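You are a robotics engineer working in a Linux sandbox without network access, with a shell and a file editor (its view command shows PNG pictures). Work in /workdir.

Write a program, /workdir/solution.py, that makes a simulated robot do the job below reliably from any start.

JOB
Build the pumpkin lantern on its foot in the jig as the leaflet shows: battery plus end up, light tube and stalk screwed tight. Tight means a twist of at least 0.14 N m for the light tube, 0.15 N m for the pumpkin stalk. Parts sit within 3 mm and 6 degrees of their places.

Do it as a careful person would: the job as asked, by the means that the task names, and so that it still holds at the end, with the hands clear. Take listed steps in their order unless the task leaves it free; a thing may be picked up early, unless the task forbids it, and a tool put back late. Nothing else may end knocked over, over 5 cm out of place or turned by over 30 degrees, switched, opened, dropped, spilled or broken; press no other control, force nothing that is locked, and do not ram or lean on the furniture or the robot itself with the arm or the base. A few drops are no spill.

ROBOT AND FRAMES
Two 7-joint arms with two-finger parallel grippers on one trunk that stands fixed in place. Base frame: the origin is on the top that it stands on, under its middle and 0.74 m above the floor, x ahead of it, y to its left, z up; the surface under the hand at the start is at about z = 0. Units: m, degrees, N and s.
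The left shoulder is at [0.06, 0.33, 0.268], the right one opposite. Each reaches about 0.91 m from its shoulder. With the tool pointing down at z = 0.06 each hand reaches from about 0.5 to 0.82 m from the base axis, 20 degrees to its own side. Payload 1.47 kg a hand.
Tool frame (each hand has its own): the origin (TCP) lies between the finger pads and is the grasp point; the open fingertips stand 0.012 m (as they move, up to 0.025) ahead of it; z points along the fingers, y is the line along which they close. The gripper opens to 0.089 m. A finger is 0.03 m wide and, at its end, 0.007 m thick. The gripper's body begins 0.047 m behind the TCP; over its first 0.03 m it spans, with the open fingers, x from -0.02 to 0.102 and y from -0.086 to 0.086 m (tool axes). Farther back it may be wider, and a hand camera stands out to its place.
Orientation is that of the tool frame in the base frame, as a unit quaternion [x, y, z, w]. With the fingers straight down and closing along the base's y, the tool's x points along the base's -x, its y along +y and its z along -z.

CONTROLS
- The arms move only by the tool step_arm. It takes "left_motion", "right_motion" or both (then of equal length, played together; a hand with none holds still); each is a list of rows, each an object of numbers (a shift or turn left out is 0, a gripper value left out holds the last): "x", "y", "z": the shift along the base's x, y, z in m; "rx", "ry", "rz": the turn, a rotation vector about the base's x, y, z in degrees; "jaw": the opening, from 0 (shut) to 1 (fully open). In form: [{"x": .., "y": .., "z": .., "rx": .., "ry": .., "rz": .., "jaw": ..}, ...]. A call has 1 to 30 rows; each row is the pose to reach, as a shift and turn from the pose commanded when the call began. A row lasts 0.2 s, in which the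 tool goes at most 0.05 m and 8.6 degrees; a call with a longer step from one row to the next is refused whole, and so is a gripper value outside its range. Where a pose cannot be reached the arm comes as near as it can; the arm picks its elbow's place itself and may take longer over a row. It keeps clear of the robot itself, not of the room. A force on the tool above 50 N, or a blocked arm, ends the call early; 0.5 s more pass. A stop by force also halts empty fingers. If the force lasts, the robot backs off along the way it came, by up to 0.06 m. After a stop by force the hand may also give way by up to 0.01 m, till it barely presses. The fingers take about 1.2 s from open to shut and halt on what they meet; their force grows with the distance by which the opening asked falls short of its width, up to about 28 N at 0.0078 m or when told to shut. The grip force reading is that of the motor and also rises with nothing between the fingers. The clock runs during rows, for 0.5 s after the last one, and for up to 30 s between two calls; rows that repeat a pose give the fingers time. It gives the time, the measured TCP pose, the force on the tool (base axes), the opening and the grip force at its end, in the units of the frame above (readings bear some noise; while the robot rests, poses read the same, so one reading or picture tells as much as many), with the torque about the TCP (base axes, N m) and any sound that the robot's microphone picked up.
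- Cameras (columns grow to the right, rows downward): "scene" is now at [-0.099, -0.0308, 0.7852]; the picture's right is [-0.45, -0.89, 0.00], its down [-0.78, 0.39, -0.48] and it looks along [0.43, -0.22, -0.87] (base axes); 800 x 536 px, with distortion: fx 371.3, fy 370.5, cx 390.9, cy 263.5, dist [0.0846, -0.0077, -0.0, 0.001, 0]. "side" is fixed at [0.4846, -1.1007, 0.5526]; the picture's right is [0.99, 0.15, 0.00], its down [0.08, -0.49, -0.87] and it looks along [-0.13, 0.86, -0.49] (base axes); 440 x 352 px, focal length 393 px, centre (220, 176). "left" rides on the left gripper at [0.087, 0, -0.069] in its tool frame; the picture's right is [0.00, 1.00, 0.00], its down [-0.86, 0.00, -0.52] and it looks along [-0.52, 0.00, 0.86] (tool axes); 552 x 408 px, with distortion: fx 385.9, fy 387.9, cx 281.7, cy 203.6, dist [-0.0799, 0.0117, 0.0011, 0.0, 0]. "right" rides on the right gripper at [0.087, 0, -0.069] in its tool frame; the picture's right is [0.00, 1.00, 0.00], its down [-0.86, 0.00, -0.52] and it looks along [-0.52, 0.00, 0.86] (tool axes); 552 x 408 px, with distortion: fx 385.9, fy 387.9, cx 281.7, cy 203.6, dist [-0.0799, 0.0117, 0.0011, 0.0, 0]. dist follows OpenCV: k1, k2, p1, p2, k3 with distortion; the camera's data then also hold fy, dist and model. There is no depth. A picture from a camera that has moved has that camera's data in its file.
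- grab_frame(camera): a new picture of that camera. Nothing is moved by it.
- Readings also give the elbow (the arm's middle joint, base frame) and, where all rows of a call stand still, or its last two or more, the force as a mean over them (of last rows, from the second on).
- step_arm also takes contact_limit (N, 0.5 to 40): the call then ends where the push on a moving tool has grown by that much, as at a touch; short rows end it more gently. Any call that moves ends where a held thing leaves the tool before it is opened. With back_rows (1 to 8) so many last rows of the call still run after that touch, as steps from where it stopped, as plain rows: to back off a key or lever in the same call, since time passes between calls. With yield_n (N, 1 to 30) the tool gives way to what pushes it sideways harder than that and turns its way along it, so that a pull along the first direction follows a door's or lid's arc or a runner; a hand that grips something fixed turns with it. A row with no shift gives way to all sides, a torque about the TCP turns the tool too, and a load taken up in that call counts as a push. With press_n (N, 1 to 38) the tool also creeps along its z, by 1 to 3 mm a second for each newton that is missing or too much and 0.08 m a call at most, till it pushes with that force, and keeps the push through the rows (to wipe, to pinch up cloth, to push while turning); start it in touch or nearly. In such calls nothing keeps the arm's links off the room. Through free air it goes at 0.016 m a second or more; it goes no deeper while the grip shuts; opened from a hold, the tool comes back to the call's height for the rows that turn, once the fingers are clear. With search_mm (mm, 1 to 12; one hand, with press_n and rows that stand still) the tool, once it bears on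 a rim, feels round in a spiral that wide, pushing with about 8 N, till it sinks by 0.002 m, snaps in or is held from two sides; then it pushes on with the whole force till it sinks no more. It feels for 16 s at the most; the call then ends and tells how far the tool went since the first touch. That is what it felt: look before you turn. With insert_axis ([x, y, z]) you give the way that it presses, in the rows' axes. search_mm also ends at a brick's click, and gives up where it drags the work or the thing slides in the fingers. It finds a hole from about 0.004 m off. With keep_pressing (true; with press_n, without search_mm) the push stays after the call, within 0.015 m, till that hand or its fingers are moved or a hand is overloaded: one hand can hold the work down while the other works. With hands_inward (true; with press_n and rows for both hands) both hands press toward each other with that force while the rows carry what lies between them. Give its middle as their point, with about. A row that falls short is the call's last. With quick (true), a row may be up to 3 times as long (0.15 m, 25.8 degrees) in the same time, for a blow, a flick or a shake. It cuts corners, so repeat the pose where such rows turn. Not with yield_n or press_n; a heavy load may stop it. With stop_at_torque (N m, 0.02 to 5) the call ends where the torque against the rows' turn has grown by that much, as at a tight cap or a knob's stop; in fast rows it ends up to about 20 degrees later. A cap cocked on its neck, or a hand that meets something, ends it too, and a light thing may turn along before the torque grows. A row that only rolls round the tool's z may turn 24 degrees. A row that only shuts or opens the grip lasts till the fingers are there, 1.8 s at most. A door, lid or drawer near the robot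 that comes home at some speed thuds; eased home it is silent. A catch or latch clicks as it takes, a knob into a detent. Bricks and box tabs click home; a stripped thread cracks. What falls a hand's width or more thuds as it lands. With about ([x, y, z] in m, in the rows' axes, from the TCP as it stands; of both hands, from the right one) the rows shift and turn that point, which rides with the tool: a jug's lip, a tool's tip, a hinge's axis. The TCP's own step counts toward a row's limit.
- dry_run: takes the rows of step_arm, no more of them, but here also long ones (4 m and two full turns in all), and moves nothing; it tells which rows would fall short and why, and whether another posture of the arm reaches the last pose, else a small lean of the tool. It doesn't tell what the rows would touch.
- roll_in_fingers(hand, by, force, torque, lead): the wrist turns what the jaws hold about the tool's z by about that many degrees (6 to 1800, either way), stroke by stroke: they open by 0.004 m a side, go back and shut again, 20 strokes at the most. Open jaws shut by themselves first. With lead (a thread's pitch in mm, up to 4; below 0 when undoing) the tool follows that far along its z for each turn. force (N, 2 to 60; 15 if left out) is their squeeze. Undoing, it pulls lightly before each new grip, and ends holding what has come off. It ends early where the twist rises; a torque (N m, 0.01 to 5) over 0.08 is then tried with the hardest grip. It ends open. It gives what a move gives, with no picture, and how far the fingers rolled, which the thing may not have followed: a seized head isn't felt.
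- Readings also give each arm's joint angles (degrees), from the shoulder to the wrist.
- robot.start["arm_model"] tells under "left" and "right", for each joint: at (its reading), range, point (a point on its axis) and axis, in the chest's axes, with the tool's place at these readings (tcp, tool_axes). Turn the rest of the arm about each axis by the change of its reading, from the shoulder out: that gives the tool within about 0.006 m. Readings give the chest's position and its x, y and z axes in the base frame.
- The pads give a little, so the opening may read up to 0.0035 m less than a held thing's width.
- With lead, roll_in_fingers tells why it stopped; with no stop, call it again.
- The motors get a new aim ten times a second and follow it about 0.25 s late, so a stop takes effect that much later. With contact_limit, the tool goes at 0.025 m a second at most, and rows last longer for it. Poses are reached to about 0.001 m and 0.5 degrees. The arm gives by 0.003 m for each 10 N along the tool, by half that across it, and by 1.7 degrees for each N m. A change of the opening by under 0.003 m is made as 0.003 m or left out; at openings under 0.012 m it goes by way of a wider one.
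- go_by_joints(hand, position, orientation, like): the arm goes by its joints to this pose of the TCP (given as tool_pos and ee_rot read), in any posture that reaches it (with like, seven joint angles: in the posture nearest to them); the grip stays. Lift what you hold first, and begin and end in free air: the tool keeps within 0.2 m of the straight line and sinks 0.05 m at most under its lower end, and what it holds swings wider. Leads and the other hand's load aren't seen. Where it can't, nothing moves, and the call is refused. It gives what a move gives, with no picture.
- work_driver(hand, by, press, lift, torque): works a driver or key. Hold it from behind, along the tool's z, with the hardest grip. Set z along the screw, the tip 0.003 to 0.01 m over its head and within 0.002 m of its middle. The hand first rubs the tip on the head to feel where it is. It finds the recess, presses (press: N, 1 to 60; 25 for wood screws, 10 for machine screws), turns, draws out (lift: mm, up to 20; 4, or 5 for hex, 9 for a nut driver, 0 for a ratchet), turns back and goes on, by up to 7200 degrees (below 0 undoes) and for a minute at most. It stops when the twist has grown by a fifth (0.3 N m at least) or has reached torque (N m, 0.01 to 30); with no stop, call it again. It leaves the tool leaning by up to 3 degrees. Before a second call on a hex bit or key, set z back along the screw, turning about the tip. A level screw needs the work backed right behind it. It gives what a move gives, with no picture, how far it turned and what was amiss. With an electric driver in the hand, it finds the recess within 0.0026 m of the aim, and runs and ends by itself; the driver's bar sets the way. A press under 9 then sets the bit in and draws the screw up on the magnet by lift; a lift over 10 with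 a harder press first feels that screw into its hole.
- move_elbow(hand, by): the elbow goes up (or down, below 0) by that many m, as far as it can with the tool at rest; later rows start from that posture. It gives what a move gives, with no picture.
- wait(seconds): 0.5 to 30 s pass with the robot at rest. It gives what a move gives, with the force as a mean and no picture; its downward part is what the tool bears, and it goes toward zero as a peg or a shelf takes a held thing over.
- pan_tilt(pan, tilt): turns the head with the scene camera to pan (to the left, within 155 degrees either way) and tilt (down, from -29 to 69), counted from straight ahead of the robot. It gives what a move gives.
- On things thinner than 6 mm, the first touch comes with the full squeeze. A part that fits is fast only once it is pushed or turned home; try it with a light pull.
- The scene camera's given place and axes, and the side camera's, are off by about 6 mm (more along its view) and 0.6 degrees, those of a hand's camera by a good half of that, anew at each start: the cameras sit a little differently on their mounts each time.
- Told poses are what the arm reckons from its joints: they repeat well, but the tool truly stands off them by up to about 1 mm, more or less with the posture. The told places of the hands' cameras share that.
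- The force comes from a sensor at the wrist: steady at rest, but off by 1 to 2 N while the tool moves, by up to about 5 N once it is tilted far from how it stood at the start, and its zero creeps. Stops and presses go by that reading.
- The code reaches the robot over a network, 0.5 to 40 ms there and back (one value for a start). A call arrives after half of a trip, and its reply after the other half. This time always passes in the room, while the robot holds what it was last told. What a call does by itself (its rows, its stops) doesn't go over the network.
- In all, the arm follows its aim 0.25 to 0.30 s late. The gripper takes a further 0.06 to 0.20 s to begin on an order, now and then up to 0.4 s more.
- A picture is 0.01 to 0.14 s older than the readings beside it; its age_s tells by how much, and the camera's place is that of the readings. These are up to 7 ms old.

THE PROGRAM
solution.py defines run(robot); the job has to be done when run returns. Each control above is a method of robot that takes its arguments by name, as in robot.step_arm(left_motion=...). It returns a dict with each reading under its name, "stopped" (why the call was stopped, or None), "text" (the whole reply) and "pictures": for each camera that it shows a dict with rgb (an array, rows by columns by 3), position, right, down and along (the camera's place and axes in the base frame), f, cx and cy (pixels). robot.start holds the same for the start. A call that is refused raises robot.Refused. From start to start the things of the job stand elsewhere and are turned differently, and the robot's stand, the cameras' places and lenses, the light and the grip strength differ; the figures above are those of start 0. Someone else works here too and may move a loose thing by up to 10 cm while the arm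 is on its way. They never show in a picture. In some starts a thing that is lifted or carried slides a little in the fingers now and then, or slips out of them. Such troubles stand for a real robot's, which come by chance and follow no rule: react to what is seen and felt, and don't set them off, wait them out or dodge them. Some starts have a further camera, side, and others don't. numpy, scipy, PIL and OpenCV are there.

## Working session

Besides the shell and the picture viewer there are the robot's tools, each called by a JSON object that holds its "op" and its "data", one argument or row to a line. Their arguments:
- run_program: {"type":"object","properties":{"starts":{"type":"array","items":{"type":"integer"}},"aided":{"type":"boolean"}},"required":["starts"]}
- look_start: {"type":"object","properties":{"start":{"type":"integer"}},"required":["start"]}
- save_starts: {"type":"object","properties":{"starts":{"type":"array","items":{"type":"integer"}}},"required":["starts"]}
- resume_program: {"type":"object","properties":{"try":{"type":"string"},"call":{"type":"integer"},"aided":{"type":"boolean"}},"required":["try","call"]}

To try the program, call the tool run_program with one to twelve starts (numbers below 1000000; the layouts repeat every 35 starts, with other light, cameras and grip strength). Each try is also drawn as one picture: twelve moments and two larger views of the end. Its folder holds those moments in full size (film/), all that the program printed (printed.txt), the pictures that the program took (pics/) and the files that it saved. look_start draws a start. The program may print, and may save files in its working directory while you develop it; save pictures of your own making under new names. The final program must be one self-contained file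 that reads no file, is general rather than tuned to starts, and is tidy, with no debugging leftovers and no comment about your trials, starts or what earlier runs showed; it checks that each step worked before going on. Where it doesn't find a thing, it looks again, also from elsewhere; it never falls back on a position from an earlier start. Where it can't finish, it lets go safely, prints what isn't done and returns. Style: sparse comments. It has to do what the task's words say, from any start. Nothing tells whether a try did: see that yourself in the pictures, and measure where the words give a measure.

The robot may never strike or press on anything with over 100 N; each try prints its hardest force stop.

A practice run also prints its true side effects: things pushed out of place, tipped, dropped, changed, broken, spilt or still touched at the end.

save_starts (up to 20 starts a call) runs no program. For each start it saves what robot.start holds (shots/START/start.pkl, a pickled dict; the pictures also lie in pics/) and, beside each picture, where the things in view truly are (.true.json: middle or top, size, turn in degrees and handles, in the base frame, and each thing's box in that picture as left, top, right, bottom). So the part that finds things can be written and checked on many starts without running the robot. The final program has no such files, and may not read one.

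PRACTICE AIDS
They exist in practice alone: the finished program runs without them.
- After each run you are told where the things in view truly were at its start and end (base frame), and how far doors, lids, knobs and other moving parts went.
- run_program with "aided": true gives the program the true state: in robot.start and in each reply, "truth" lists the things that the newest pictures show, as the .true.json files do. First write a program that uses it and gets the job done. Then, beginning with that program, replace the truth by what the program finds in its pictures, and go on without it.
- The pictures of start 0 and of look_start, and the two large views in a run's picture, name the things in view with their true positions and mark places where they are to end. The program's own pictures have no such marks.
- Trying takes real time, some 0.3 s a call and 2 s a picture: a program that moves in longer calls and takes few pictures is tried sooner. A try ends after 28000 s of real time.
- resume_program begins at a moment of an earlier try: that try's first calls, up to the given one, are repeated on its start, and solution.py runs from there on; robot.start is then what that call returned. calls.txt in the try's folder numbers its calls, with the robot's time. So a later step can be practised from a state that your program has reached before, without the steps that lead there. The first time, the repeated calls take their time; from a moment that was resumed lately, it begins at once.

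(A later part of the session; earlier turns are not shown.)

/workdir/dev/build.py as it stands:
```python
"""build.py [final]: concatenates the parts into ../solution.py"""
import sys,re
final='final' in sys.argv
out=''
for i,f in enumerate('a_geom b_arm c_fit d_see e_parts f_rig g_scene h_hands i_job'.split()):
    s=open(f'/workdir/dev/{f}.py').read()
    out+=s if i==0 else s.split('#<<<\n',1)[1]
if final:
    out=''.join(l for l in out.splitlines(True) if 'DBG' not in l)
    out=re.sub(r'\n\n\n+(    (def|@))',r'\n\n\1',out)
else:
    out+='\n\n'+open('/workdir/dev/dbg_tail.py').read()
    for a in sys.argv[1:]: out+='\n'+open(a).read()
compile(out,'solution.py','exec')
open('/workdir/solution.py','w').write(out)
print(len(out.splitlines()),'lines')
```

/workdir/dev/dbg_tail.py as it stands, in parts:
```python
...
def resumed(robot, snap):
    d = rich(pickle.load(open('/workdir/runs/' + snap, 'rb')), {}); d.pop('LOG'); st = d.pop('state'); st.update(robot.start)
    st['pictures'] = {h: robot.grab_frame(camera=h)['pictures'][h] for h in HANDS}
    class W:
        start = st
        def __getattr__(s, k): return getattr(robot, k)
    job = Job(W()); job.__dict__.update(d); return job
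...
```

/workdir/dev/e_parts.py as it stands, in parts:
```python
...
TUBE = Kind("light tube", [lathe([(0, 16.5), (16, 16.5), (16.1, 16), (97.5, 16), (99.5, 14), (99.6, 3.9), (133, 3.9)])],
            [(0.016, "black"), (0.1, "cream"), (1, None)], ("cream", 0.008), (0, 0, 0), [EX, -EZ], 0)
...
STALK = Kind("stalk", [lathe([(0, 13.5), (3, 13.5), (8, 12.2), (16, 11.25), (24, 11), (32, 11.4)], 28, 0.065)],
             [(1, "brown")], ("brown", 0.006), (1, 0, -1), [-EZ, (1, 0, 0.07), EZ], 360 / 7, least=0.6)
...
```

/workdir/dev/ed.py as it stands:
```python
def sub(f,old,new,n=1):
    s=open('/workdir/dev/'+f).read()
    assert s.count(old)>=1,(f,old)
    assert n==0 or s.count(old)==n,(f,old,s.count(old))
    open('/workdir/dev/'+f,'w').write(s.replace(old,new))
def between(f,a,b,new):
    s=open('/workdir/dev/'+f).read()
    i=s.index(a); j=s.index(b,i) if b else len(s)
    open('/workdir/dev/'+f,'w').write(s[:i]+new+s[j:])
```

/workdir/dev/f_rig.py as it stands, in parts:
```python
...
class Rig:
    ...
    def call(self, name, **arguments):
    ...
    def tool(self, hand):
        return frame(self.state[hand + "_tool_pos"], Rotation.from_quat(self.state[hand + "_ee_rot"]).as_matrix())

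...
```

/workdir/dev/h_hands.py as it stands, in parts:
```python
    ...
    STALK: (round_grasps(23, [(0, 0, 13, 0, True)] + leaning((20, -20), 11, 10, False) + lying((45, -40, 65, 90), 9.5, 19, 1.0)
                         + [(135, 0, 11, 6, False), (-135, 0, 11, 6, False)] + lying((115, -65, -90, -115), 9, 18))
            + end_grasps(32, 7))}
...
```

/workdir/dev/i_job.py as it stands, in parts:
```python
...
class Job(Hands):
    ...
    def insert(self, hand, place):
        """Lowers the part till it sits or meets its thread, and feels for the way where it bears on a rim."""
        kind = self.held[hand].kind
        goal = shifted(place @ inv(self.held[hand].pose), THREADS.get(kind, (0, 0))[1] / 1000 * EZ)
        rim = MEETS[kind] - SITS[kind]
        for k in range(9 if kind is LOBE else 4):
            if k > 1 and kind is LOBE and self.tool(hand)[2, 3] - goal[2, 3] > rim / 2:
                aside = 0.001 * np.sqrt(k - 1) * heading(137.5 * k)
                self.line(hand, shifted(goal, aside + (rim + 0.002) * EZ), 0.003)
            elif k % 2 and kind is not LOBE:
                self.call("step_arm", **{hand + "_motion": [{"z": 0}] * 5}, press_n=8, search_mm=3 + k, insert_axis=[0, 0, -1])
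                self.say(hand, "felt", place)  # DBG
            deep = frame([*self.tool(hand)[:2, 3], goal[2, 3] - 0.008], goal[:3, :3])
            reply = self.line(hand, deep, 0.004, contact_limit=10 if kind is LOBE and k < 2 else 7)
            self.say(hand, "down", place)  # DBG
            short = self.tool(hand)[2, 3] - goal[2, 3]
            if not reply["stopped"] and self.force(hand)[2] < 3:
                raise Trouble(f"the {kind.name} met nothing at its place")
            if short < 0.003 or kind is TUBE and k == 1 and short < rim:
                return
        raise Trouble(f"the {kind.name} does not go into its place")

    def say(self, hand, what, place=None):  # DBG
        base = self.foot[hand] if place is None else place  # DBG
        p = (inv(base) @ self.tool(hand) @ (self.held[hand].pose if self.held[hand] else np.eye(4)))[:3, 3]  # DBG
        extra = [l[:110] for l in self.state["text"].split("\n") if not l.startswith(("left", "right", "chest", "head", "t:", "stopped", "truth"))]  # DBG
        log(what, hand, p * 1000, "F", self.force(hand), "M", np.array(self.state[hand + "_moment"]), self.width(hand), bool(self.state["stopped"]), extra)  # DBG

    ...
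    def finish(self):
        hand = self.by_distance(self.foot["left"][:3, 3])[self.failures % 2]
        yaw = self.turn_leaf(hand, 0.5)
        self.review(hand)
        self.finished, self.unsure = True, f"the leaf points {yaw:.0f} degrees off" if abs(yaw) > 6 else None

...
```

{"op": "resume_program", "data": {
  "try": "057_start719",
  "call": 479,
  "aided": true
}}

```text
start 719: the program ran to its end; ended at 802 s after 6 calls; force stops 0; side effects: pk stalk is still touched; picture: runs/058_start719/film.png
truly, at the start (base frame, m): battery middle [0.099, 0.128, 0.025], turned 164.0 degrees; pumpkin lobe middle [0.185, -0.031, 0.019], turned 6.0 degrees; pumpkin lobe middle [0.252, -0.297, 0.019], turned 67.0 degrees; pumpkin lobe middle [0.312, -0.089, 0.019], turned -64.0 degrees; pumpkin lobe middle [0.412, -0.511, 0.019], turned 26.0 degrees; pumpkin lobe middle [0.598, -0.354, 0.019], turned 28.0 degrees; pumpkin lobe middle [0.372, -0.058, 0.019], turned -144.0 degrees; pumpkin crown middle [0.175, 0.089, 0.012], turned 138.0 degrees; pumpkin leaf middle [0.506, -0.424, 0.004], turned 169.0 degrees; light tube middle [0.5, -0.213, 0.016], turned -53.0 degrees; pumpkin stalk middle [0.728, -0.367, 0.016], turned 178.0 degrees; lantern leaflet middle [0.558, 0.06, 0.133], turned -54.0 degrees; lantern foot middle [0.375, -0.191, 0.016], turned -45.0 degrees
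truly, at the end (base frame, m): battery middle [0.375, -0.191, 0.029], turned 69.0 degrees; pumpkin lobe middle [0.33, -0.204, 0.06], turned -164.0 degrees; pumpkin lobe middle [0.363, -0.236, 0.06], turned -104.0 degrees; pumpkin lobe middle [0.386, -0.146, 0.06], turned 76.0 degrees; pumpkin lobe middle [0.341, -0.158, 0.06], turned 136.0 degrees; pumpkin lobe middle [0.419, -0.179, 0.06], turned 16.0 degrees; pumpkin lobe middle [0.408, -0.223, 0.06], turned -44.0 degrees; pumpkin crown middle [0.374, -0.191, 0.119], turned 106.0 degrees; pumpkin leaf middle [0.393, -0.199, 0.133], turned -22.0 degrees; light tube middle [0.375, -0.191, 0.085], turned 76.0 degrees; pumpkin stalk middle [0.375, -0.192, 0.167], turned 166.0 degrees; lantern foot middle [0.375, -0.191, 0.016], turned -44.0 degrees; lantern leaflet middle [0.558, 0.06, 0.133], turned -54.0 degrees
t: 799.4
left_tool_pos: [0.3292, 0.2326, 0.3197]
left_ee_rot: [0.912, 0.41, -0.001, 0.002]
left_ft_force: [1.2, 0.8, -0.3]
left_moment: [-0.12, 0.16, -0.02]
left_grip_width: 0.0179
left_gripper_force: 0.1
left_joint angles: [19.8, -38.1, -0.1, 135.0, 0.2, 83.0, 68.2]
left_elbow: [-0.0709, 0.3772, 0.531]
right_tool_pos: [0.3733, -0.1909, 0.1865]
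right_ee_rot: [0.938, -0.346, -0.001, 0.002]
right_ft_force: [0.1, 0.2, -3.4]
right_moment: [-0.02, -0.03, -0.02]
right_grip_width: 0.0228
right_gripper_force: 28.1
right_joint angles: [22.2, -21.8, 1.7, 145.6, 0.6, 56.5, 64.0]
right_elbow: [0.004, -0.3511, 0.5601]
right joints allow a turn about the tool's z of: [150.0, -290.0]
chest position: [0.0, 0.0, 0.2679]
chest axes: [[1.0, 0.0, 0.0], [0.0, 1.0, 0.0], [0.0, 0.0, 1.0]]
head pan, tilt: [-15.4, 59.8]
stopped in row 5 (right hand): the force on the tool changed by as much as was asked; the commanded pose now lies on the row's line, as far along as the tool got
[-0.3, 1.0, 0.2] [-0.07, -0.02, -0.01] [0.3739, -0.1908, 0.1884] 0.0228
[-0.3, 1.0, 0.0] [-0.07, -0.06, 0.0] [0.3739, -0.1908, 0.1883] 0.0228
[-0.1, 0.9, 0.1] [-0.05, -0.01, 0.0] [0.3739, -0.1908, 0.1883] 0.0228
[{'name': 'pumpkin leaf', 'centre': [0.393, -0.199, 0.133], 'size': [0.063, 0.032, 0.008], 'yaw': -22.0, 'tilt': 11, 'foot_top_z': [0.123, 0.144]}, {'name': 'light tube', 'centre': [0.375, -0.191, 0.085], 'size': [0.033, 0.032, 0.133], 'yaw': 76.0, 'tilt': 0, 'foot_top_z': [0.018, 0.151]}, {'name': 'pumpkin stalk', 'centre': [0.375, -0.192, 0.167], 'size': [0.027, 0.027, 0.032], 'yaw': 166.0, 'tilt': 0, 'foot_top_z': [0.151, 0.183]}]
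[{'name': 'pumpkin leaf', 'centre': [0.393, -0.199, 0.133], 'size': [0.063, 0.032, 0.008], 'yaw': -22.0, 'tilt': 11, 'foot_top_z': [0.123, 0.144]}, {'name': 'light tube', 'centre': [0.375, -0.191, 0.085], 'size': [0.033, 0.032, 0.133], 'yaw': 76.0, 'tilt': 0, 'foot_top_z': [0.018, 0.151]}, {'name': 'pumpkin stalk', 'centre': [0.375, -0.192, 0.167], 'size': [0.027, 0.027, 0.032], 'yaw': 166.0, 'tilt': 0, 'foot_top_z': [0.151, 0.183]}]
[{'name': 'pumpkin leaf', 'centre': [0.393, -0.199, 0.133], 'size': [0.063, 0.032, 0.008], 'yaw': -22.0, 'tilt': 11, 'foot_top_z': [0.123, 0.144]}, {'name': 'light tube', 'centre': [0.375, -0.191, 0.085], 'size': [0.033, 0.032, 0.133], 'yaw': 76.0, 'tilt': 0, 'foot_top_z': [0.018, 0.151]}, {'name': 'pumpkin stalk', 'centre': [0.375, -0.192, 0.167], 'size': [0.027, 0.027, 0.032], 'yaw': 166.0, 'tilt': 0, 'foot_top_z': [0.151, 0.183]}]
```

```bash
cd /workdir/dev; grep -n "STALK" c_fit.py e_parts.py d_see.py g_scene.py f_rig.py | cut -c1-220; grep -n "^STALK" -A6 c_fit.py e_parts.py d_see.py| cut -c1-220; grep -h "pick stalk" ../runs/0[2-5]*/log.txt | grep -v "tilt 0/0" | cut -c1-200 | tail -40
```

```text
e_parts.py:79:STALK = Kind("stalk", [lathe([(0, 13.5), (3, 13.5), (8, 12.2), (16, 11.25), (24, 11), (32, 11.4)], 28, 0.065)],
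e_parts.py:81:KINDS = (LOBE, CROWN, LEAF, TUBE, STALK, BATTERY)
e_parts.py:79:STALK = Kind("stalk", [lathe([(0, 13.5), (3, 13.5), (8, 12.2), (16, 11.25), (24, 11), (32, 11.4)], 28, 0.065)],
e_parts.py-80-             [(1, "brown")], ("brown", 0.006), (1, 0, -1), [-EZ, (1, 0, 0.07), EZ], 360 / 7, least=0.6)
e_parts.py-81-KINDS = (LOBE, CROWN, LEAF, TUBE, STALK, BATTERY)
e_parts.py-82-SOCKET = Shape([lathe([(18, 10), (32, 10)])])
e_parts.py-83-
e_parts.py-84-
e_parts.py-85-class Thing:
[2239] pick stalk right q0.62 d1.0 a0.4 tilt54 w0.023 False [ 0.46 -0.12  0.01] [-0.18  8.65] | err [-0.35 -0.76 -0.32] tilt 94/92
[2252] pick stalk right q0.62 d0.0 a0.0 tilt4 w0.023 False [ 0.46 -0.12  0.01] [ 2.83 15.  ] | err [-0.35 -0.76 -0.32] tilt 94/92
[2289] pick stalk right q0.73 d0.0 a0.0 tilt4 w0.023 False [ 0.49 -0.09  0.01] [ 2.57 15.  ] | err [-0.4  -0.39 -0.54] tilt 94/92
[2326] pick stalk right q0.72 d0.0 a0.0 tilt4 w0.023 False [ 0.49 -0.12  0.01] [ 2.93 15.  ] | err [-0.62 -0.99 -0.17] tilt 94/92
[2361] pick stalk right q0.74 d0.0 a0.0 tilt4 w0.023 False [ 0.49 -0.12  0.01] [ 3.33 15.  ] | err [-0.39 -1.08  0.08] tilt 94/92
[2398] pick stalk right q0.71 d0.0 a0.0 tilt4 w0.023 False [ 0.49 -0.12  0.01] [ 3.38 15.  ] | err [-0.9  -0.53  0.25] tilt 94/92
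[2434] pick stalk right q0.72 d0.0 a0.0 tilt4 w0.023 False [ 0.49 -0.09  0.01] [ 1.85 15.  ] | err [ 0.32 -1.14 -1.18] tilt 94/92
[2470] pick stalk right q0.74 d0.0 a0.0 tilt4 w0.023 False [ 0.46 -0.12  0.01] [ 2.67 15.  ] | err [-0.26 -0.58 -0.49] tilt 94/92
[2506] pick stalk right q0.72 d0.0 a0.0 tilt4 w0.023 False [ 0.49 -0.09  0.01] [ 3.33 15.  ] | err [-0.55  0.36  0.13] tilt 94/92
[2542] pick stalk right q0.74 d0.0 a0.0 tilt4 w0.023 False [ 0.46 -0.12  0.01] [ 2. 15.] | err [-0.07 -0.6  -1.03] tilt 94/92
[2578] pick stalk right q0.73 d0.0 a0.0 tilt4 w0.023 False [ 0.49 -0.09  0.01] [ 3.53 15.  ] | err [-0.2  -0.3   0.34] tilt 94/92
[2614] pick stalk right q0.73 d0.0 a0.0 tilt4 w0.023 False [ 0.43 -0.12  0.01] [ 2.99 15.  ] | err [-0.19 -0.6  -0.22] tilt 94/92
[2650] pick stalk right q0.74 d0.0 a0.0 tilt4 w0.023 False [ 0.43 -0.12  0.01] [ 3.01 15.  ] | err [-0.18 -0.31 -0.14] tilt 94/92
[2693] pick stalk right q0.64 d1.2 a0.5 tilt54 w0.023 False [ 0.46 -0.12  0.01] [-0.36  8.53] | err [ 0.3  -0.42 -0.56] tilt 94/92
[2706] pick stalk right q0.64 d0.0 a0.0 tilt4 w0.023 False [ 0.46 -0.12  0.01] [ 2.71 15.  ] | err [ 0.3  -0.42 -0.56] tilt 94/92
[2743] pick stalk right q0.73 d0.0 a0.0 tilt4 w0.023 False [ 0.43 -0.12  0.01] [ 3.13 15.  ] | err [-0.62  0.13 -0.07] tilt 94/92
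[2777] pick stalk right q0.74 d0.0 a0.0 tilt4 w0.023 False [ 0.43 -0.12  0.01] [ 3.04 15.  ] | err [-0.5  -1.19 -0.13] tilt 94/92
[2812] pick stalk right q0.74 d0.0 a0.0 tilt4 w0.023 False [ 0.46 -0.12  0.01] [ 2.31 15.  ] | err [-0.17 -1.39 -0.9 ] tilt 94/92
[2848] pick stalk right q0.74 d0.0 a0.0 tilt4 w0.023 False [ 0.46 -0.12  0.01] [ 2.64 15.  ] | err [-0.96 -1.27 -0.47] tilt 94/92
[2883] pick stalk right q0.72 d0.0 a0.0 tilt4 w0.023 False [ 0.49 -0.09  0.01] [ 3.16 15.  ] | err [-0.28 -1.24  0.06] tilt 94/92
[2919] pick stalk right q0.73 d0.0 a0.0 tilt4 w0.023 False [ 0.49 -0.09  0.01] [ 3.1 15. ] | err [-0.76 -0.32 -0.1 ] tilt 94/92
[2956] pick stalk right q0.73 d0.0 a0.0 tilt4 w0.023 False [ 0.46 -0.12  0.01] [ 3.22 15.  ] | err [-0.53 -0.29  0.05] tilt 94/92
[2991] pick stalk right q0.72 d0.0 a0.0 tilt4 w0.023 False [ 0.46 -0.12  0.01] [ 2.82 15.  ] | err [ 0.02 -0.55 -0.35] tilt 94/92
[1432] pick stalk right q0.86 d1.3 a1.0 tilt5 w0.023 False [ 0.35 -0.57  0.01] [ 1.86 15.  ] | err [-0.73  0.24 -1.36] tilt 95/95
[1455] pick stalk right q0.85 d1.2 a1.0 tilt5 w0.023 False [ 0.35 -0.57  0.01] [ 1.97 15.  ] | err [ 0.15  0.58 -0.13] tilt 95/95
[1562] pick stalk right q0.78 d2.5 a0.0 tilt1 w0.023 True [ 0.37 -0.19  0.16] [15. 15.] | err [-0.77  0.88 -1.82] tilt 1/0
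[1705] pick stalk right q0.69 d0.3 a0.2 tilt21 w0.023 False [ 0.47 -0.28  0.01] [ 5.99 15.  ] | err [-0.48  0.78  0.89] tilt 94/92
[1752] pick stalk right q0.89 d1.2 a1.6 tilt2 w0.023 False [ 0.52 -0.49  0.01] [ 2.83 15.  ] | err [-0.53  0.23  0.01] tilt 92/92
[1394] pick stalk right q0.64 d2.4 a0.1 tilt2 w0.023 True [ 0.37 -0.19  0.16] [15. 15.] | err [-0.55 -0.24 -0.84] tilt 2/0
[1828] pick stalk left q0.86 d0.1 a0.0 tilt45 w0.023 False [0.43 0.07 0.02] [10.94 15.  ] | err [ 0.59 -0.29  0.  ] tilt 180/180
[1851] pick stalk left q0.76 d1.0 a0.8 tilt45 w0.023 False [0.43 0.07 0.02] [ 9.81 15.  ] | err [-0.19 -1.12 -0.74] tilt 179/180
[1882] pick stalk left q0.71 d1.2 a0.0 tilt45 w0.023 False [0.43 0.07 0.02] [10.9 15. ] | err [ 0.61 -0.11  0.04] tilt 180/180
[1915] pick stalk left q0.72 d0.1 a0.0 tilt45 w0.023 False [0.43 0.07 0.02] [10.87 12.12] | err [ 0.47 -1.38  0.06] tilt 180/180
[1972] pick stalk left q0.89 d0.3 a0.3 tilt4 w0.023 False [0.57 0.35 0.01] [ 2.95 15.  ] | err [ 0.98 -0.5   0.18] tilt 94/92
[808] pick stalk left q0.91 d1.4 a2.3 tilt2 w0.023 False [0.47 0.14 0.01] [ 2.64 15.  ] | err [-0.4   0.24  0.33] tilt 92/92
[754] pick stalk right q0.69 d1.1 a0.0 tilt1 w0.023 True [ 0.44 -0.09  0.01] [13.4 15. ] | err [ 0.28 -0.13  0.34] tilt 1/0
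[851] pick stalk right q0.85 d49.4 a180.0 tilt140 w0.023 False [-0.02 -0.26  0.02] [-176.09 -187.58] | err [-0.9   0.24  0.  ] tilt 180/180
[858] pick stalk right q0.85 d1.1 a0.0 tilt45 w0.023 False [-0.02 -0.26  0.02] [10.94 15.  ] | err [-1.64  1.01  0.  ] tilt 180/180
[881] pick stalk right q0.80 d1.9 a0.0 tilt45 w0.023 False [-0.01 -0.26  0.02] [12.36 15.  ] | err [-0.65  3.1   1.43] tilt 180/180
[907] pick stalk right q0.79 d1.4 a2.0 tilt43 w0.023 False [-0.01 -0.26  0.02] [11.34 15.  ] | err [-2.47  0.29  0.1 ] tilt 178/180
```

```bash
cd /workdir/dev; cat g_scene.py | sed -n '1,62p;133,400p'
```

```text
from f_rig import *
#<<<


# ---------------------------------------------------------------- knowing the table

class Scene(Rig):
    """Finds the leaflet, the foot and the parts, and keeps track of them."""

    def __init__(self, robot):
        super().__init__(robot)
        self.leaflet, self.foot, self.in_vain, self.doubts = None, {}, [], []
        self.cells = np.stack(np.meshgrid(np.arange(-0.1, 0.85, 0.004), np.arange(-0.7, 0.7, 0.004), [0.018]), -1)[:, :, 0]
        self.votes = np.zeros(self.cells.shape[:2])

    def set_leaflet(self, pose):
        self.leaflet = flat(*pose)
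        self.solids["leaflet"] = apply(self.leaflet, leaflet_points())
        # The wall behind it runs square to the foot, and nearly so to the leaflet.
        backs = [T[:3, 1] for T in self.foot.values()] or [turn(EZ, a) @ self.leaflet[:3, 1] for a in (-5, 5)]
        self.walls = [(EX, -0.3)] + [(-back, -back @ self.leaflet[:3, 3] - 0.085) for back in backs]

    def asides(self, hand, spot):
        """Each (joints, tool pose, opening) in which this arm leaves room for the other one's work at a spot, the best first."""
        arm, here = self.arms[hand], self.joints(hand)
        q = np.radians([[a, b, 0, c, 0, 180 - b - c, np.degrees(here[6])]
                        for a in range(-120, 51, 10) for b, c in ((-50, 145), (-38, 135), (-22, 128))])
        q = np.vstack([q, here])
        tools, top = arm.tool(q), [*spot[:2], 0.45]
        work = np.vstack([np.linspace([*spot[:2], 0.05], top, 9), np.linspace(top, self.arms[OTHER[hand]].shoulder + 0.25 * EZ, 9)])
        body = np.hstack([arm.spheres(arm.links(q))[:, arm.link >= 2], tools[:, None, :3, 3] + np.outer([0, 0.05, 0.1], EZ)])
        room = cKDTree(work).query(body)[0]
        cost = np.exp(-room / 0.09).sum(1) + 15 * np.maximum(0.25 - room.min(1), 0) + 0.15 * np.abs(q - here).max(1)
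        clear = (self.space(hand, other=self.folded(OTHER[hand])).slack(q) >= 0) & (abs(tools[:, 1, 3]) < 0.62)
        cost[-1] += -0.15 if clear[-1] and tools[-1, 2, 3] > 0.24 else 9
        clear[-1] = True
        return [(q[i], tools[i], self.width(hand)) for i in np.argsort(cost) if clear[i]]

    def folded(self, hand):
        q = np.radians([-30.0, -38, 0, 135, 0, 83, 0])
        return q, self.arms[hand].tool(q)[0], OPEN

    def step_aside(self, hand, spot):
        """Takes this arm out of the way of the other one's work at a spot; False if it cannot pass."""
        return any(np.abs(q - self.joints(hand)).max() < 0.02 or self.travel(hand, tool, q)
                   for q, tool, _ in self.asides(hand, spot)[:5])

    def make_room(self, hand, spot):
        """Takes the other arm out of this one's way, which lets it pass first if need be."""
        if not self.step_aside(OTHER[hand], spot):
            self.step_aside(hand, spot)
            self.step_aside(OTHER[hand], spot)

    def view(self, hand, target, choices, past=0.0):
        """A picture from the best (distance, azimuth, slant, cost) that can be reached, or None.

        Aimed past the target, the picture shows it clear of the fingers."""
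        goals = [self.view_pose(hand, target + past * heading(c[1]), *c[:3]) for c in choices]
        if self.go(hand, goals, [c[3] for c in choices]) is None:
            return None
        return self.picture(hand)


    def screen(self, pic, but=()):
        """Enters the leaflet, the assembled parts and those in the hands in a picture, once."""
        if pic.fixed is not None:
            return
        slope = BOARD[3] - BOARD[0]
        face = frame(BOARD[0], axes(np.cross(EX, slope), EX))
        block_boxes(pic, self.leaflet @ face, np.array([[[-0.004, -0.003, -0.12], [0.424, np.linalg.norm(slope) + 0.008, -0.004]]]))
        pic.fixed = pic.hidden
        for foot in self.foot.values():
            block(pic, apply(foot, [0.032 * EZ]), SOCKET.mask(pic, foot))
        poses = [(t, t.pose) for t in self.things if t.placed] + [(t, self.tool(h) @ t.pose) for h, t in self.held.items() if t]
        for thing, T in poses:
            if thing not in but:
                mask = thing.kind.shape.mask(pic, T)
                block(pic, apply(T, thing.kind.centre[None]), mask)
                pic.parts[thing.kind.name] = pic.parts.get(thing.kind.name, 0) | grown(mask, 7)

    def on_table(self, points):
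        x, y, _ = apply(inv(self.leaflet), points).T
        return (abs(x) < 0.72) & (y > -0.76) & (y < 0.16) & (points[:, 0] > -0.12) & (self.reach(points) < 0.86)

    def reach(self, points):
        return np.min([np.linalg.norm((points - arm.shoulder)[:, :2], axis=1) for arm in self.arms.values()], axis=0)

    def credit(self, thing):
        """How well a loose part fits its pictures, less what speaks against it: lying off the top, or a grip in vain."""
        height = apply(thing.pose, thing.kind.hull)[:, 2].min()
        misses = sum(kind is thing.kind and gap(T, thing.pose)[0] < 0.008 and angle(T[:3, 2], thing.pose[:3, 2]) < 20
                     for kind, T in self.in_vain)
        return thing.quality - 4 * np.clip(height - 0.005, 0, 0.02) - 0.08 * misses

    def observe(self, pics):
        """Brings the list of loose parts up to date with these pictures."""
        for pic in pics:
            self.screen(pic)
        taken = [np.zeros_like(pic.hidden) for pic in pics]

        def claim(thing):
            for pic, mask in zip(pics, taken):
                mask |= grown(thing.kind.shape.mask(pic, thing.pose), 7)

        for thing in [t for t in self.things if not t.placed]:
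            if agreement(thing.kind, pics, [thing.pose])[0][0] > 0.45:
                better = refit(thing.kind, pics, thing.pose)
                if self.credit(better) < 0.86:
                    other = locate(thing.kind, pics, pics[0].project(thing.centre()), self.rng, self.credit, True)
                    if not any(t is not thing and t.kind is thing.kind and np.linalg.norm(t.centre() - other.centre()) < 0.015
                               for t in self.things):
                        better = max(better, other, key=self.credit)
                if better.quality > thing.kind.least and np.linalg.norm(better.centre() - thing.centre()) < 0.025:
                    if len(pics) > 1 or better.quality * better.shown > 0.9 * thing.quality * thing.shown:
                        thing.pose, thing.quality, thing.shown = better.pose, better.quality, better.shown
                elif missed(thing, pics, 0.5) or len(pics) > 1 and (thing.quality < 0.6 or missed(thing, pics[:1], 0.35)):
                    close = np.linalg.norm(pics[0].pose[:3, 3] - thing.centre()) < 0.37
                    if close or thing.quality < 0.6:
                        self.things.remove(thing)
                        continue
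                    thing.quality -= 0.2
            claim(thing)
        for kind in KINDS:
            if sum(t.kind is kind and t.placed for t in self.things) < kind.count:
                for k, pic in enumerate(pics):
                    self.discover(kind, pics[k:] + pics[:k], taken[k], claim)
        self.things.sort(key=lambda t: -t.placed - t.quality * t.shown)
        self.things = [t for i, t in enumerate(self.things) if t.placed or not any(
            u.kind is t.kind and np.linalg.norm(u.centre() - t.centre()) < 0.02 for u in self.things[:i])]
        for pic, mask in zip(pics, taken):
            self.map_wood(pic, mask)

    def discover(self, kind, pics, taken, claim):
        pic = pics[0]
        name, depth = kind.mark
        missing = sum(t.kind is kind for t in self.things) < kind.count
        patches = (unexplained(pic, kind) > 0) & (missing | (pic.hidden == 0))
        for _ in range(10):
            free = closed(patches & (taken == 0), 3)
            _, labels, stats, _ = cv2.connectedComponentsWithStats(free)
            inner = cv2.distanceTransform(free, cv2.DIST_L2, 3)
            pixel = np.array(cv2.minMaxLoc(cv2.GaussianBlur(inner, (0, 0), 2))[3])
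            spot = pic.on_plane([pixel], 0.015)
            scale = pic.focal[0] / np.linalg.norm(spot - pic.pose[:3, 3])
            if inner.max() < 2:
                return
            patch = labels == labels[pixel[1], pixel[0]]
            area = stats[labels[pixel[1], pixel[0]], cv2.CC_STAT_AREA] / (kind.radius * scale) ** 2
            if self.on_table(spot)[0] and inner.max() > depth * scale and 0.08 < area < 7 * kind.count:
                thing = locate(kind, [without(p, kind, self.things) for p in pics], pixel, self.rng, self.credit, missing)
                mask = kind.shape.mask(pic, thing.pose)
                halo = grown(mask, 17) > grown(mask, 7)
                spill = (colour(pic, name)[halo & ((pic.hidden | taken) == 0)] == 1).sum() / max(halo.sum(), 1)
                if thing.quality > kind.least and thing.shown > (0.4 if kind is LOBE else 0.6) and (kind is LOBE or spill < 0.12):
                    self.things.append(thing)
                    claim(thing)
                    if taken[pixel[1], pixel[0]]:
                        continue
                elif missing:
                    self.doubts.append((kind, spot[0], abs(np.log(area))))
            y, x = np.ogrid[:pic.size[1], :pic.size[0]]
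            patches &= ~(patch & ((np.hypot(x - pixel[0], y - pixel[1]) < 0.7 * kind.radius * scale) | (area > 7 * kind.count)))

    def map_wood(self, pic, taken):
        """Racks and holders: the places that look wooden from all sides."""
        px = pic.project(self.cells)
        clear = pic.inside(px, 2) & (sample(pic.hidden | taken, px) == 0)
        wood = cv2.morphologyEx(colour(pic, "wood"), cv2.MORPH_OPEN, np.ones((3, 3), np.uint8))
        wood = sample(closed(wood, 11), px) > 0
        self.votes += clear * np.where(wood, 1, -2)
        tops = self.cells[self.votes > 0]
        self.solids["wood"] = np.vstack([tops, tops * [1, 1, 0.5]])

    def survey(self, found, slants):
        """Looks over the table, each time where least was seen, until found() is true."""
        cells = apply(self.leaflet, [(x, y, 0.01) for x in np.arange(-0.6, 0.61, 0.04) for y in np.arange(-0.66, 0.05, 0.04)
                                     if abs(x) > 0.22 or y < -0.1])
        cells = cells[(cells[:, 0] > -0.1) & (np.linalg.norm(cells, axis=1) > 0.06)]
        targets = cells[spread(cells, 0.11)]
        need = np.exp(-(np.linalg.norm(cells - self.foot["left"][:3, 3], axis=1) / 0.6) ** 4)
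        for hand in sorted(HANDS, key=lambda h: abs(self.tool(h)[1, 3])):
            if found():
                return
            self.make_room(hand, 0.35 * EX)
            shoulder = self.arms[hand].shoulder
            goals = np.array([self.view_pose(hand, t, 0.43 - slants[0] / 500, bearing(t - shoulder) + a, s)
                              for t in targets if t[1] * shoulder[1] > -0.04 for a in range(0, 360, 60) for s in slants])
            local = [apply(inv(T @ self.camera[hand]), cells) for T in goals]
            shown = np.array([self.lens.inside(self.lens.lens(p) + [0, 25], 55) * np.minimum(1, 0.5 / abs(p[:, 2])) ** 2
                              for p in local]) * np.where(cells[:, 1] * shoulder[1] > -0.02, 1, 0.25)
            for _ in range(6):
                gain = shown @ need
                best = [i for i in np.argsort(-gain)[:90] if gain[i] > 14]
                chosen = self.go(hand, goals[best], -6 * np.log(gain[best])) if best and not found() else None
                if chosen is None:
                    break
                pic = self.picture(hand)
                self.observe([pic])
                px = pic.project(cells)
                need *= 1 - pic.inside(px, 30) * np.where(sample(pic.hidden, px) > 0, 0.3, 0.95)

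    def inspect(self, hand, spot, azimuth, nearest=0.23):
        """A close picture of a spot, from about 60 degrees off this azimuth."""
        self.make_room(hand, spot)
        choices = [(nearest + d, azimuth + a, s, abs(abs(a) - 60) / 60 + abs(s - 28) / 20 + 8 * d + self.rng.uniform(0, self.failures / 2))
                   for d in (0, 0.06, 0.13) for a in range(-180, 180, 30) for s in (15, 28, 45)]
        solids = cKDTree(np.vstack([self.solids["mast"], self.solids["leaflet"]]
                                   + [apply(t.pose, t.kind.points) for t in self.things if t.placed]))
        eyes = np.array([(self.view_pose(hand, spot + 0.025 * heading(c[1]), *c[:3]) @ self.camera[hand])[:3, 3] for c in choices])
        sight = solids.query(np.linspace(spot, eyes, 30)[3:], distance_upper_bound=0.05)[0].min(0)
        pic = self.view(hand, spot, [(*c[:3], c[3] + 150 * max(0.035 - s, 0)) for c, s in zip(choices, sight)], 0.025)
        if pic is None:
            self.things = [t for t in self.things if t.placed or np.linalg.norm(t.centre() - spot) > 0.01]
            raise Trouble(f"the {hand} hand cannot get a close look")
        self.observe([pic])
        return pic

    def look_for(self, kind, spot):
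        """Looks at a spot from up to three sides for a missing part, which may lie there in any way."""
        hand = self.by_shoulder(spot)[0]
        below = np.vstack([spot * [1, 1, 0], self.solids["foot"]] + [apply(t.pose, t.kind.points) for t in self.things if t.placed])
        spot = np.r_[spot[:2], 0.01 + below[np.linalg.norm((below - spot)[:, :2], axis=1) < 0.04, 2].max()]
        known, pics = self.loose(kind), []
        while len(pics) < 3 and not any(t not in known and np.linalg.norm(t.centre() - spot) < 0.3 for t in self.loose(kind)):
            azimuth = bearing(pics[0].pose[:3, 2]) + 60 * (len(pics) - 1) if pics else self.rng.uniform(0, 360)
            pics.insert(0, self.inspect(hand, spot, azimuth, 0.29))
            if len(pics) > 1:
                self.observe(pics[:2])
        log("look_for", kind.name, spot, len(pics), [(t.centre(), round(t.quality, 2)) for t in self.loose(kind)])  # DBG

    def loose(self, kind):
        return [t for t in self.things if t.kind is kind and not t.placed]

    def find(self, kind):
        """Makes sure that a loose part of this kind is known."""
        if self.lost:
            lost, self.lost = self.lost, None
            self.attempt(self.look_for, *lost)
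        for slants in ((5, 22), (25, 40)):
            self.doubts.clear()
            self.survey(lambda: self.loose(kind), slants)
            spots = [self.foot["left"][:3, 3]] + [d[1] for d in sorted(self.doubts, key=lambda d: d[2]) if d[0] is kind]
            spots = [p for i, p in enumerate(spots) if all(np.linalg.norm(p - q) > 0.06 for q in spots[:i])]
            for spot in spots[:4]:
                if not self.loose(kind):
                    self.attempt(self.look_for, kind, spot)
        if not self.loose(kind):
            raise Trouble(f"no loose {kind.name} was found")
```

```bash
cd /workdir/dev; cat f_rig.py
```

```text
from e_parts import *
#<<<


# ---------------------------------------------------------------- the robot

class Trouble(Exception):
    """A step did not work."""


class Rig:
    """Moves the arms clear of the room and takes pictures."""

    def __init__(self, robot):
        self.robot, self.state = robot, dict(robot.start)
        chest = np.array(self.state["chest position"])
        self.arms = {h: Arm(self.state["arm_model"][h], chest) for h in HANDS}
        self.camera = {h: inv(self.tool(h)) @ Picture(self.state["pictures"][h]).told for h in HANDS}
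        self.mount = {h: np.eye(4) for h in HANDS}
        self.tones = {}
        self.solids = {"mast": mast_points()}
        self.walls = [(EX, -0.3)]
        self.things, self.held, self.lost = [], {h: None for h in HANDS}, None
        self.floor, self.failures = 0.15, 0
        self.rng = np.random.default_rng(0)

    def call(self, name, **arguments):
        reply = getattr(self.robot, name)(**arguments)
        self.state.update(reply)
        NOW[0] = self.state["t"]  # DBG
        self.trace(name, arguments, reply)  # DBG
        if reply["stopped"] and "contact_limit" not in arguments: log("stopped", name, reply["stopped"])  # DBG
        if "sound" in reply["text"]: log("sound", [l for l in reply["text"].split("\n") if "sound" in l])  # DBG
        for hand, thing in self.held.items():
            if thing and self.width(hand) < thing.grasp.width / 2:
                self.held[hand], self.lost = None, (thing.kind, apply(self.tool(hand), thing.centre()))
                raise Trouble(f"the {thing.kind.name} slipped out of the {hand} hand")
        return reply

    def attempt(self, step, *arguments):
        """Runs one step and tells whether it worked."""
        try:
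            step(*arguments)
            return True
        except Exception as why:
            print(f"{step.__name__}: {why}")
            self.snapshot(step, why)  # DBG
            return False

    def tool(self, hand):
        return frame(self.state[hand + "_tool_pos"], Rotation.from_quat(self.state[hand + "_ee_rot"]).as_matrix())

    def joints(self, hand):
        return np.radians(self.state[hand + "_joint angles"])

    def width(self, hand):
        return self.state[hand + "_grip_width"]

    def force(self, hand):
        return np.array(self.state[hand + "_ft_force"])

    def balls(self, q, hand):
        arm = self.arms[hand]
        return np.column_stack([arm.spheres(arm.links(q[None]))[0], arm.radii])

    def develop(self, data, camera):
        pic = Picture(data)
        if camera in HANDS:
            pic.hand, pic.tool, pic.pose = camera, pic.told @ inv(self.camera[camera]), pic.told @ self.mount[camera]
        globe = unit(box_points([-1, -1, -1], [1, 1, 1], 0.7))
        for hand in HANDS:
            boxes = hand_boxes(self.width(hand))
            block_boxes(pic, self.tool(hand), boxes[:6] if hand == camera else boxes)
            for *centre, radius in self.balls(self.joints(hand), hand):
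                block(pic, centre + 1.1 * radius * globe)
        mast = self.solids["mast"]
        for lo, hi in ((0, 0.08), (0.08, 0.116), (0.116, 0.3), (0.25, 0.6)):
            block(pic, mast[(mast[:, 2] > lo) & (mast[:, 2] < hi)])
        tone = table_tone(pic)
        tones = self.tones.setdefault(camera, [])
        if tone is not None:
            tones.append(tone)
        usual = np.median(tones, 0) if tones else np.full(3, 125.0)
        pic.tone = usual / usual[1] * (usual if tone is None else tone)[1]
        return pic

    def picture(self, camera):
        for _ in range(3 * (camera in HANDS)):
            before = self.tool(camera)
            self.call("wait", seconds=0.5)
            if gap(before, self.tool(camera))[0] < 0.0025:
                break
        reply = self.robot.grab_frame(camera=camera)
        self.truth = reply.get("truth")  # DBG
        return self.develop(reply["pictures"][camera], camera)

    def space(self, hand, width=None, load="held", skip=(), other=None, **margins):
        """The obstacles for one arm; other is a planned (joints, tool pose, opening) of the second arm."""
        second = OTHER[hand]
        q, tool, opening = other or (self.joints(second), self.tool(second), self.width(second))
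        points = [apply(tool, hand_points(opening))] + [p for name, p in self.solids.items() if name not in skip]
        points += [apply(t.pose, t.kind.points) for t in self.things if t not in skip]
        theirs, mine = self.held[second], self.held[hand]
        if theirs and "held" not in skip:
            points.append(apply(tool @ theirs.pose, theirs.kind.points))
        if isinstance(load, str):
            load = apply(mine.pose, mine.kind.hull) if mine else None
        margins.setdefault("floor", self.floor)
        return Space(self.arms[hand], np.vstack(points), self.balls(q, second), self.walls,
                     self.width(hand) if width is None else width, load, **margins)

    def ranked(self, hand, goals, space, costs=0.0):
        """Clear postures for these tool poses, best first, as (cost, index of the goal, joints)."""
        goals = np.asarray(goals)
        costs = np.zeros(len(goals)) + costs
        free = np.flatnonzero(space.hand_slack(goals) >= 0)
        if not len(free):
            return []
        arm = self.arms[hand]
        q, index = arm.postures(goals[free])
        if not len(q):
            return []
        index, slack = free[index], space.slack(q)
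        cost = costs[index] + arm.strain(q) + 0.25 * np.abs(q - self.joints(hand)).max(1)
        return [(cost[k], index[k], q[k]) for k in np.argsort(cost) if slack[k] >= 0]

    def travel(self, hand, goal, q, space=None):
        """Goes by a planned way to this pose and posture; False if there is none."""
        space = space or self.space(hand)
        for attempt in range(3):
            path = space.route(self.joints(hand), q, self.rng, plain=not attempt)
            if path is None:
                return False
            if self.follow(hand, path, goal):
                return True
        return False

    def follow(self, hand, path, goal):
        """Goes through these postures, halving each stretch that bends too much or is refused; False if one is missed."""
        while path:
            here = self.joints(hand)
            tools = self.arms[hand].tool(np.linspace(here, path[0], 11))
            points, T = tools[:, :3, 3], tools[-1] if len(path) > 1 else goal
            if (np.linalg.norm(points - np.linspace(points[0], points[-1], 11), axis=1).max() > 0.12
                    or min(points[0, 2], points[-1, 2]) - points[:, 2].min() > 0.03):
                path.insert(0, (here + path[0]) / 2)
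                continue
            try:
                reply = self.call("go_by_joints", hand=hand, position=T[:3, 3].tolist(), like=np.degrees(path[0]).tolist(),
                                  orientation=Rotation.from_matrix(T[:3, :3]).as_quat().tolist())
            except self.robot.Refused:
                log("refused", hand, np.degrees(here).round(), np.degrees(path[0]).round())  # DBG
                if np.abs(path[0] - here).max() < 0.25:
                    return False
                path.insert(0, (here + path[0]) / 2)
                continue
            if np.abs(self.joints(hand) - path[0]).max() > 0.5: log("posture", np.degrees(self.joints(hand)).round(), np.degrees(path[0]).round())  # DBG
            if reply["stopped"]:
                raise Trouble(f"the {hand} arm stopped on its way: {reply['stopped']}")
            if np.abs(self.joints(hand) - path.pop(0)).max() > 0.45:
                return False
        return True

    def go(self, hand, goals, costs=0.0, space=None):
        """Goes to the best of these poses that can be reached; gives its index or None."""
        space = space or self.space(hand)
        for _, index, q in self.ranked(hand, goals, space, costs)[:4]:
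            if self.travel(hand, goals[index], q, space):
                return index
        return None

    def line(self, hand, goal, step=0.02, **options):
        """Moves the tool straight to a pose."""
        here = self.tool(hand)
        distance, degrees = gap(here, goal)
        n = int(np.clip(np.ceil(max(distance / step, degrees / 6)), 1, 30))
        whole = np.r_[goal[:3, 3] - here[:3, 3], np.degrees(rotvec(goal[:3, :3] @ here[:3, :3].T))]
        rows = [dict(zip(("x", "y", "z", "rx", "ry", "rz"), (whole * (k + 1) / n).tolist())) for k in range(n)]
        return self.call("step_arm", **{hand + "_motion": rows}, **options)

    def jaw(self, hand, width):
        self.call("step_arm", **{hand + "_motion": [{"jaw": float(np.clip(width / OPEN, 0, 1))}]})
        return self.width(hand)

    def view_pose(self, hand, target, distance, azimuth, slant):
        """The tool pose from which the camera looks at a point along this azimuth, so many degrees off the plumb."""
        R = turn(np.cross(EZ, heading(azimuth)), -slant) @ axes(-EZ, np.cross(EZ, heading(azimuth)))
        return frame(target - distance * R[:, 2], R) @ inv(self.camera[hand])
```

```bash
cd /workdir/dev; python3 - <<'E'
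from ed import *
sub('i_job.py','''            self.say(hand, "down", place)  # DBG
            short = self.tool(hand)[2, 3] - goal[2, 3]
''','''            self.say(hand, "down", place)  # DBG
            self.call("wait", seconds=0.5)
            self.say(hand, "rest", place)  # DBG
            short = self.tool(hand)[2, 3] - goal[2, 3]
''')
sub('i_job.py','''            if short < 0.003 or kind is TUBE and k == 1 and short < rim:''','''            if short < (0.002 if kind is STALK and k == 0 else 0.003) or kind is TUBE and k == 1 and short < rim:''')
sub('h_hands.py','[(135, 0, 11, 6, False), (-135, 0, 11, 6, False)]','[(135, 5, 14, 6, False), (-135, -5, 14, 6, False)]')
E
cat > /tmp/r.py <<'E'
def run(robot):
    job = resumed(robot, '057_start719/step_0825.pkl'); finish(job)
E
python3 build.py /tmp/r.py; ls ../runs/057_start719/step_08*; awk '$2>822 && $2<827' ../runs/057_start719/calls.txt
```

```text
2545 lines
../runs/057_start719/step_0825.pkl
../runs/057_start719/step_0866.pkl
../runs/057_start719/step_0888.pkl
483 822.9 s step_arm
484 823.6 s step_arm
485 824.8 s step_arm
486 826.6 s go_by_joints
```

{"op": "resume_program", "data": {
  "try": "057_start719",
  "call": 485,
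  "aided": true
}}

```text
start 719: the program ran to its end; ended at 1378 s after 293 calls; force stops 0; side effects: none; picture: runs/059_start719/film.png
truly, at the start (base frame, m): battery middle [0.099, 0.128, 0.025], turned 164.0 degrees; pumpkin lobe middle [0.185, -0.031, 0.019], turned 6.0 degrees; pumpkin lobe middle [0.252, -0.297, 0.019], turned 67.0 degrees; pumpkin lobe middle [0.312, -0.089, 0.019], turned -64.0 degrees; pumpkin lobe middle [0.412, -0.511, 0.019], turned 26.0 degrees; pumpkin lobe middle [0.598, -0.354, 0.019], turned 28.0 degrees; pumpkin lobe middle [0.372, -0.058, 0.019], turned -144.0 degrees; pumpkin crown middle [0.175, 0.089, 0.012], turned 138.0 degrees; pumpkin leaf middle [0.506, -0.424, 0.004], turned 169.0 degrees; light tube middle [0.5, -0.213, 0.016], turned -53.0 degrees; pumpkin stalk middle [0.728, -0.367, 0.016], turned 178.0 degrees; lantern leaflet middle [0.558, 0.06, 0.133], turned -54.0 degrees; lantern foot middle [0.375, -0.191, 0.016], turned -45.0 degrees
truly, at the end (base frame, m): pumpkin lobe middle [0.329, -0.201, 0.06], turned -167.0 degrees; pumpkin lobe middle [0.361, -0.235, 0.06], turned -107.0 degrees; pumpkin lobe middle [0.388, -0.147, 0.06], turned 73.0 degrees; pumpkin lobe middle [0.343, -0.157, 0.06], turned 133.0 degrees; pumpkin lobe middle [0.42, -0.181, 0.06], turned 13.0 degrees; pumpkin lobe middle [0.406, -0.225, 0.06], turned -47.0 degrees; pumpkin crown middle [0.374, -0.192, 0.119], turned 100.0 degrees; pumpkin leaf middle [0.389, -0.205, 0.135], turned -46.0 degrees; light tube middle [0.375, -0.191, 0.085], turned 74.0 degrees; pumpkin stalk middle [0.375, -0.191, 0.155], turned -89.0 degrees; lantern leaflet middle [0.558, 0.06, 0.133], turned -54.0 degrees
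add: the stalk could not be taken in a way that serves
add: the stalk slipped out of the right hand
The lantern is built.
```

```bash
cd /workdir; cut -c1-220 runs/059_start719/log.txt | grep -v "forces\|tighten"
```

```text
[0] === add ['stalk'] 0
[851] pick stalk right q0.74 d1.6 a0.0 tilt45 w0.023 False [-0.02 -0.26  0.02] [ 7.94 15.  ] | err [-2.03  1.63  0.  ] tilt 180/180
[858] grip right 0.0265 27.7
[875] held stalk right ['r'] q0.61 s0.97 [-2.17 -1.62  2.01] [ 0.09 -0.1  -0.73] | err [-1.06  0.88 -0.27] tilt 180/180
[889] held stalk right ['r', 'l'] q0.51 s0.57 [-1.4  -1.06  0.74] [ 0.08 -1.35 -2.56] | err [0.24 1.09 0.1 ] tilt 178/180
[907] pick stalk right q0.87 d0.1 a0.2 tilt45 w0.023 False [ 0.38 -0.51  0.02] [ 7.93 15.  ] | err [-0.82  2.    0.01] tilt 180/180
[913] grip right 0.0265 28.2
[918] held stalk right ['r'] q0.30 s0.90 [-0.94 -1.23  1.19] [ 1.94 -0.39 -4.05] | err [-2.85  1.58 -0.84] tilt 176/177
[928] held stalk right ['r', 'l'] q0.47 s0.50 [ 0.99 -1.65 -1.83] [-1.98 -2.21 -7.52] | err [0.18 2.49 0.89] tilt 176/177
[946] pick stalk right q0.86 d0.2 a0.0 tilt45 w0.023 False [ 0.37 -0.55  0.02] [ 7.94 15.  ] | err [-0.47  1.98  0.07] tilt 180/180
[952] grip right 0.0265 27.5
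[957] held stalk right ['r'] q0.85 s0.90 [-0.17 -0.93  0.73] [ 0.02  0.02 -0.8 ] | err [-0.33  2.77 -0.14] tilt 179/179
[974] pick stalk right q0.77 d1.4 a0.0 tilt45 w0.023 False [ 0.33 -0.55  0.02] [ 7.97 15.  ] | err [-0.12  1.83  0.04] tilt 180/180
[979] grip right 0.0248 27.9
[983] held stalk right ['r'] q0.58 s0.96 [-0.01 -0.45  0.43] [-0.33  0.54 -0.58] | err [-0.42  1.93 -0.81] tilt 179/180
[994] held stalk right ['r', 'l'] q0.74 s0.91 [ 0.28 -0.5   0.09] [-0.04 -0.09 -0.22] | err [-0.44  1.51  0.15] tilt 180/180
[1012] pick stalk right q0.78 d0.4 a0.0 tilt45 w0.023 False [ 0.33 -0.55  0.02] [ 7.85 15.  ] | err [-0.67  1.4   0.07] tilt 180/180
[1017] grip right 0.0265 29.0
[1022] held stalk right ['r'] q0.88 s0.92 [-0.11 -0.8   0.59] [ 0.2   1.02 -0.39] | err [-1.31  1.99  0.14] tilt 179/179
[1030] TROUBLE add the stalk could not be taken in a way that serves | fetch:2130 < add:2432
[1030] === add ['stalk'] 1
[1040] pick stalk right q0.75 d0.4 a0.1 tilt45 w0.023 False [ 0.35 -0.57  0.02] [ 7.94 15.  ] | err [-1.38  1.18  0.01] tilt 180/180
[1045] grip right 0.0269 28.0
[1050] held stalk right ['r'] q0.54 s0.95 [-0.04 -1.56  0.78] [ 0.4   0.94 -0.38] | err [-2.16  1.42 -0.25] tilt 179/180
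[1059] held stalk right ['r', 'l'] q0.59 s0.46 [ 0.59 -1.25 -0.94] [ 2.33 -1.25  1.75] | err [-0.61  1.85 -0.06] tilt 179/180
[1077] pick stalk right q0.78 d0.8 a0.0 tilt45 w0.023 False [ 0.39 -0.58  0.02] [ 7.95 15.  ] | err [-0.69  1.25  0.02] tilt 180/180
[1082] grip right 0.0248 28.4
[1084] stopped step_arm stopped in row 5 (right hand): the held thing left the tool; the commanded pose is now the measured one
[1084] TROUBLE add the stalk slipped out of the right hand | call:1102 < line:1244 < withdraw:1734 < pick:1830 < fetch:2122 < add:2432
[1086] === add ['stalk'] 0
[1089] look_for stalk [ 0.39 -0.58  0.01] 1 [(array([ 0.44, -0.6 ,  0.01]), np.float64(0.88))]
[1104] pick stalk right q0.73 d0.4 a0.3 tilt4 w0.023 False [ 0.44 -0.61  0.01] [ 3.65 15.  ] | err [-1.27 -0.16  0.91] tilt 94/92
[1109] grip right 0.0253 28.2
[1115] held stalk right ['r'] q0.78 s0.89 [-1.28 -1.64  3.3 ] [ 3.63 -0.86  0.43] | err [-1.34  0.41 -1.83] tilt 28/30
[1133] pick stalk right q0.80 d0.7 a0.0 tilt0 w0.023 True [ 0.46 -0.53  0.01] [13.77 15.  ] | err [-0.67 -0.93  0.  ] tilt 0/0
[1137] grip right 0.0237 27.7
[1147] leaf q0.80 s1.00 yaw 26.1 [-1.03  0.4  -1.94] {'crown': 106.0, ' leaf': -21.0, ' tube': 76.0, 'stalk': -45.0, ' foot': -44.0} -47.0
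[1153] held stalk right ['r'] q0.57 s0.91 [-0.22 -1.21  0.84] [-0.25 -0.25  1.88] | err [-0.72 -0.72 -0.83] tilt 0/0
[1163] held stalk right ['r', 'l'] q0.65 s0.60 [ 1.01 -0.65 -0.54] [ 0.08 -0.44  0.22] | err [-0.45  0.56  0.56] tilt 0/0
[1168] down right [-0.12  0.06  7.69] F [-0.6  0.1  0.4] M [-0.01 -0.09  0.  ] 0.0232 True []
[1169] rest right [ 0.4  -0.37  7.79] F [-0.2  0.8 -0.1] M [ 0.07 -0.07  0.  ] 0.0232 False []
[1232] roll right [  2.52  -1.6  184.53] F [-0.4  0.  -0.2] M [ 0.01 -0.05  0.  ] 0.0347 False ['fingers rolled: 1180.0', 'strokes: 7']
[1292] roll right [  2.58  -1.24 183.23] F [-0.5 -0.2 -0.1] M [ 0.04 -0.08 -0.01] 0.0347 False ['fingers rolled: 900.0', 'strokes: 6']
[1315] stopped roll_in_fingers the twist at the wrist rose to the torque asked for
[1315] roll right [  1.93  -0.63 183.83] F [-0.5 -0.3 -0.3] M [ 0.04 -0.07 -0.01] 0.0347 True ['fingers rolled: 92.0', 'strokes: 3']
[1352] proud -0.5284683407283663 True
[1354] === add [] 1
[1357] leaf q0.91 s0.51 yaw 15.7 [-0.34  1.14 -1.2 ] {'crown': 102.0, ' leaf': -31.0, ' tube': 74.0, 'stalk': -75.0, ' foot': -47.0} -46.7
[1364] grip right 0.032 28.1
[1367] turned right [ 30.33   0.64 151.53] F [-0.2 -0.8  0.3] M [ 0.04 -0.17  0.18] 0.032 False []
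[1372] leaf q0.96 s0.51 yaw 1.0 [ 0.07  0.94 -1.47] {'crown': 100.0, ' leaf': -46.0, ' tube': 74.0, 'stalk': -89.0, ' foot': -47.0} -46.7
[1375] yaws [(' leaf', -46.0), (' tube', 74.0), (' foot', -47.0)] -46.7
[1375] review [('leaf', 0.9), ('lobe', 1.0), ('battery', 1.0), ('lobe', 1.0), ('lobe', 0.95), ('lobe', 0.86), ('lobe', 0.91), ('crown', 0.96), ('lobe', 0.98)]
[1378] TROUBLE run None | 
```

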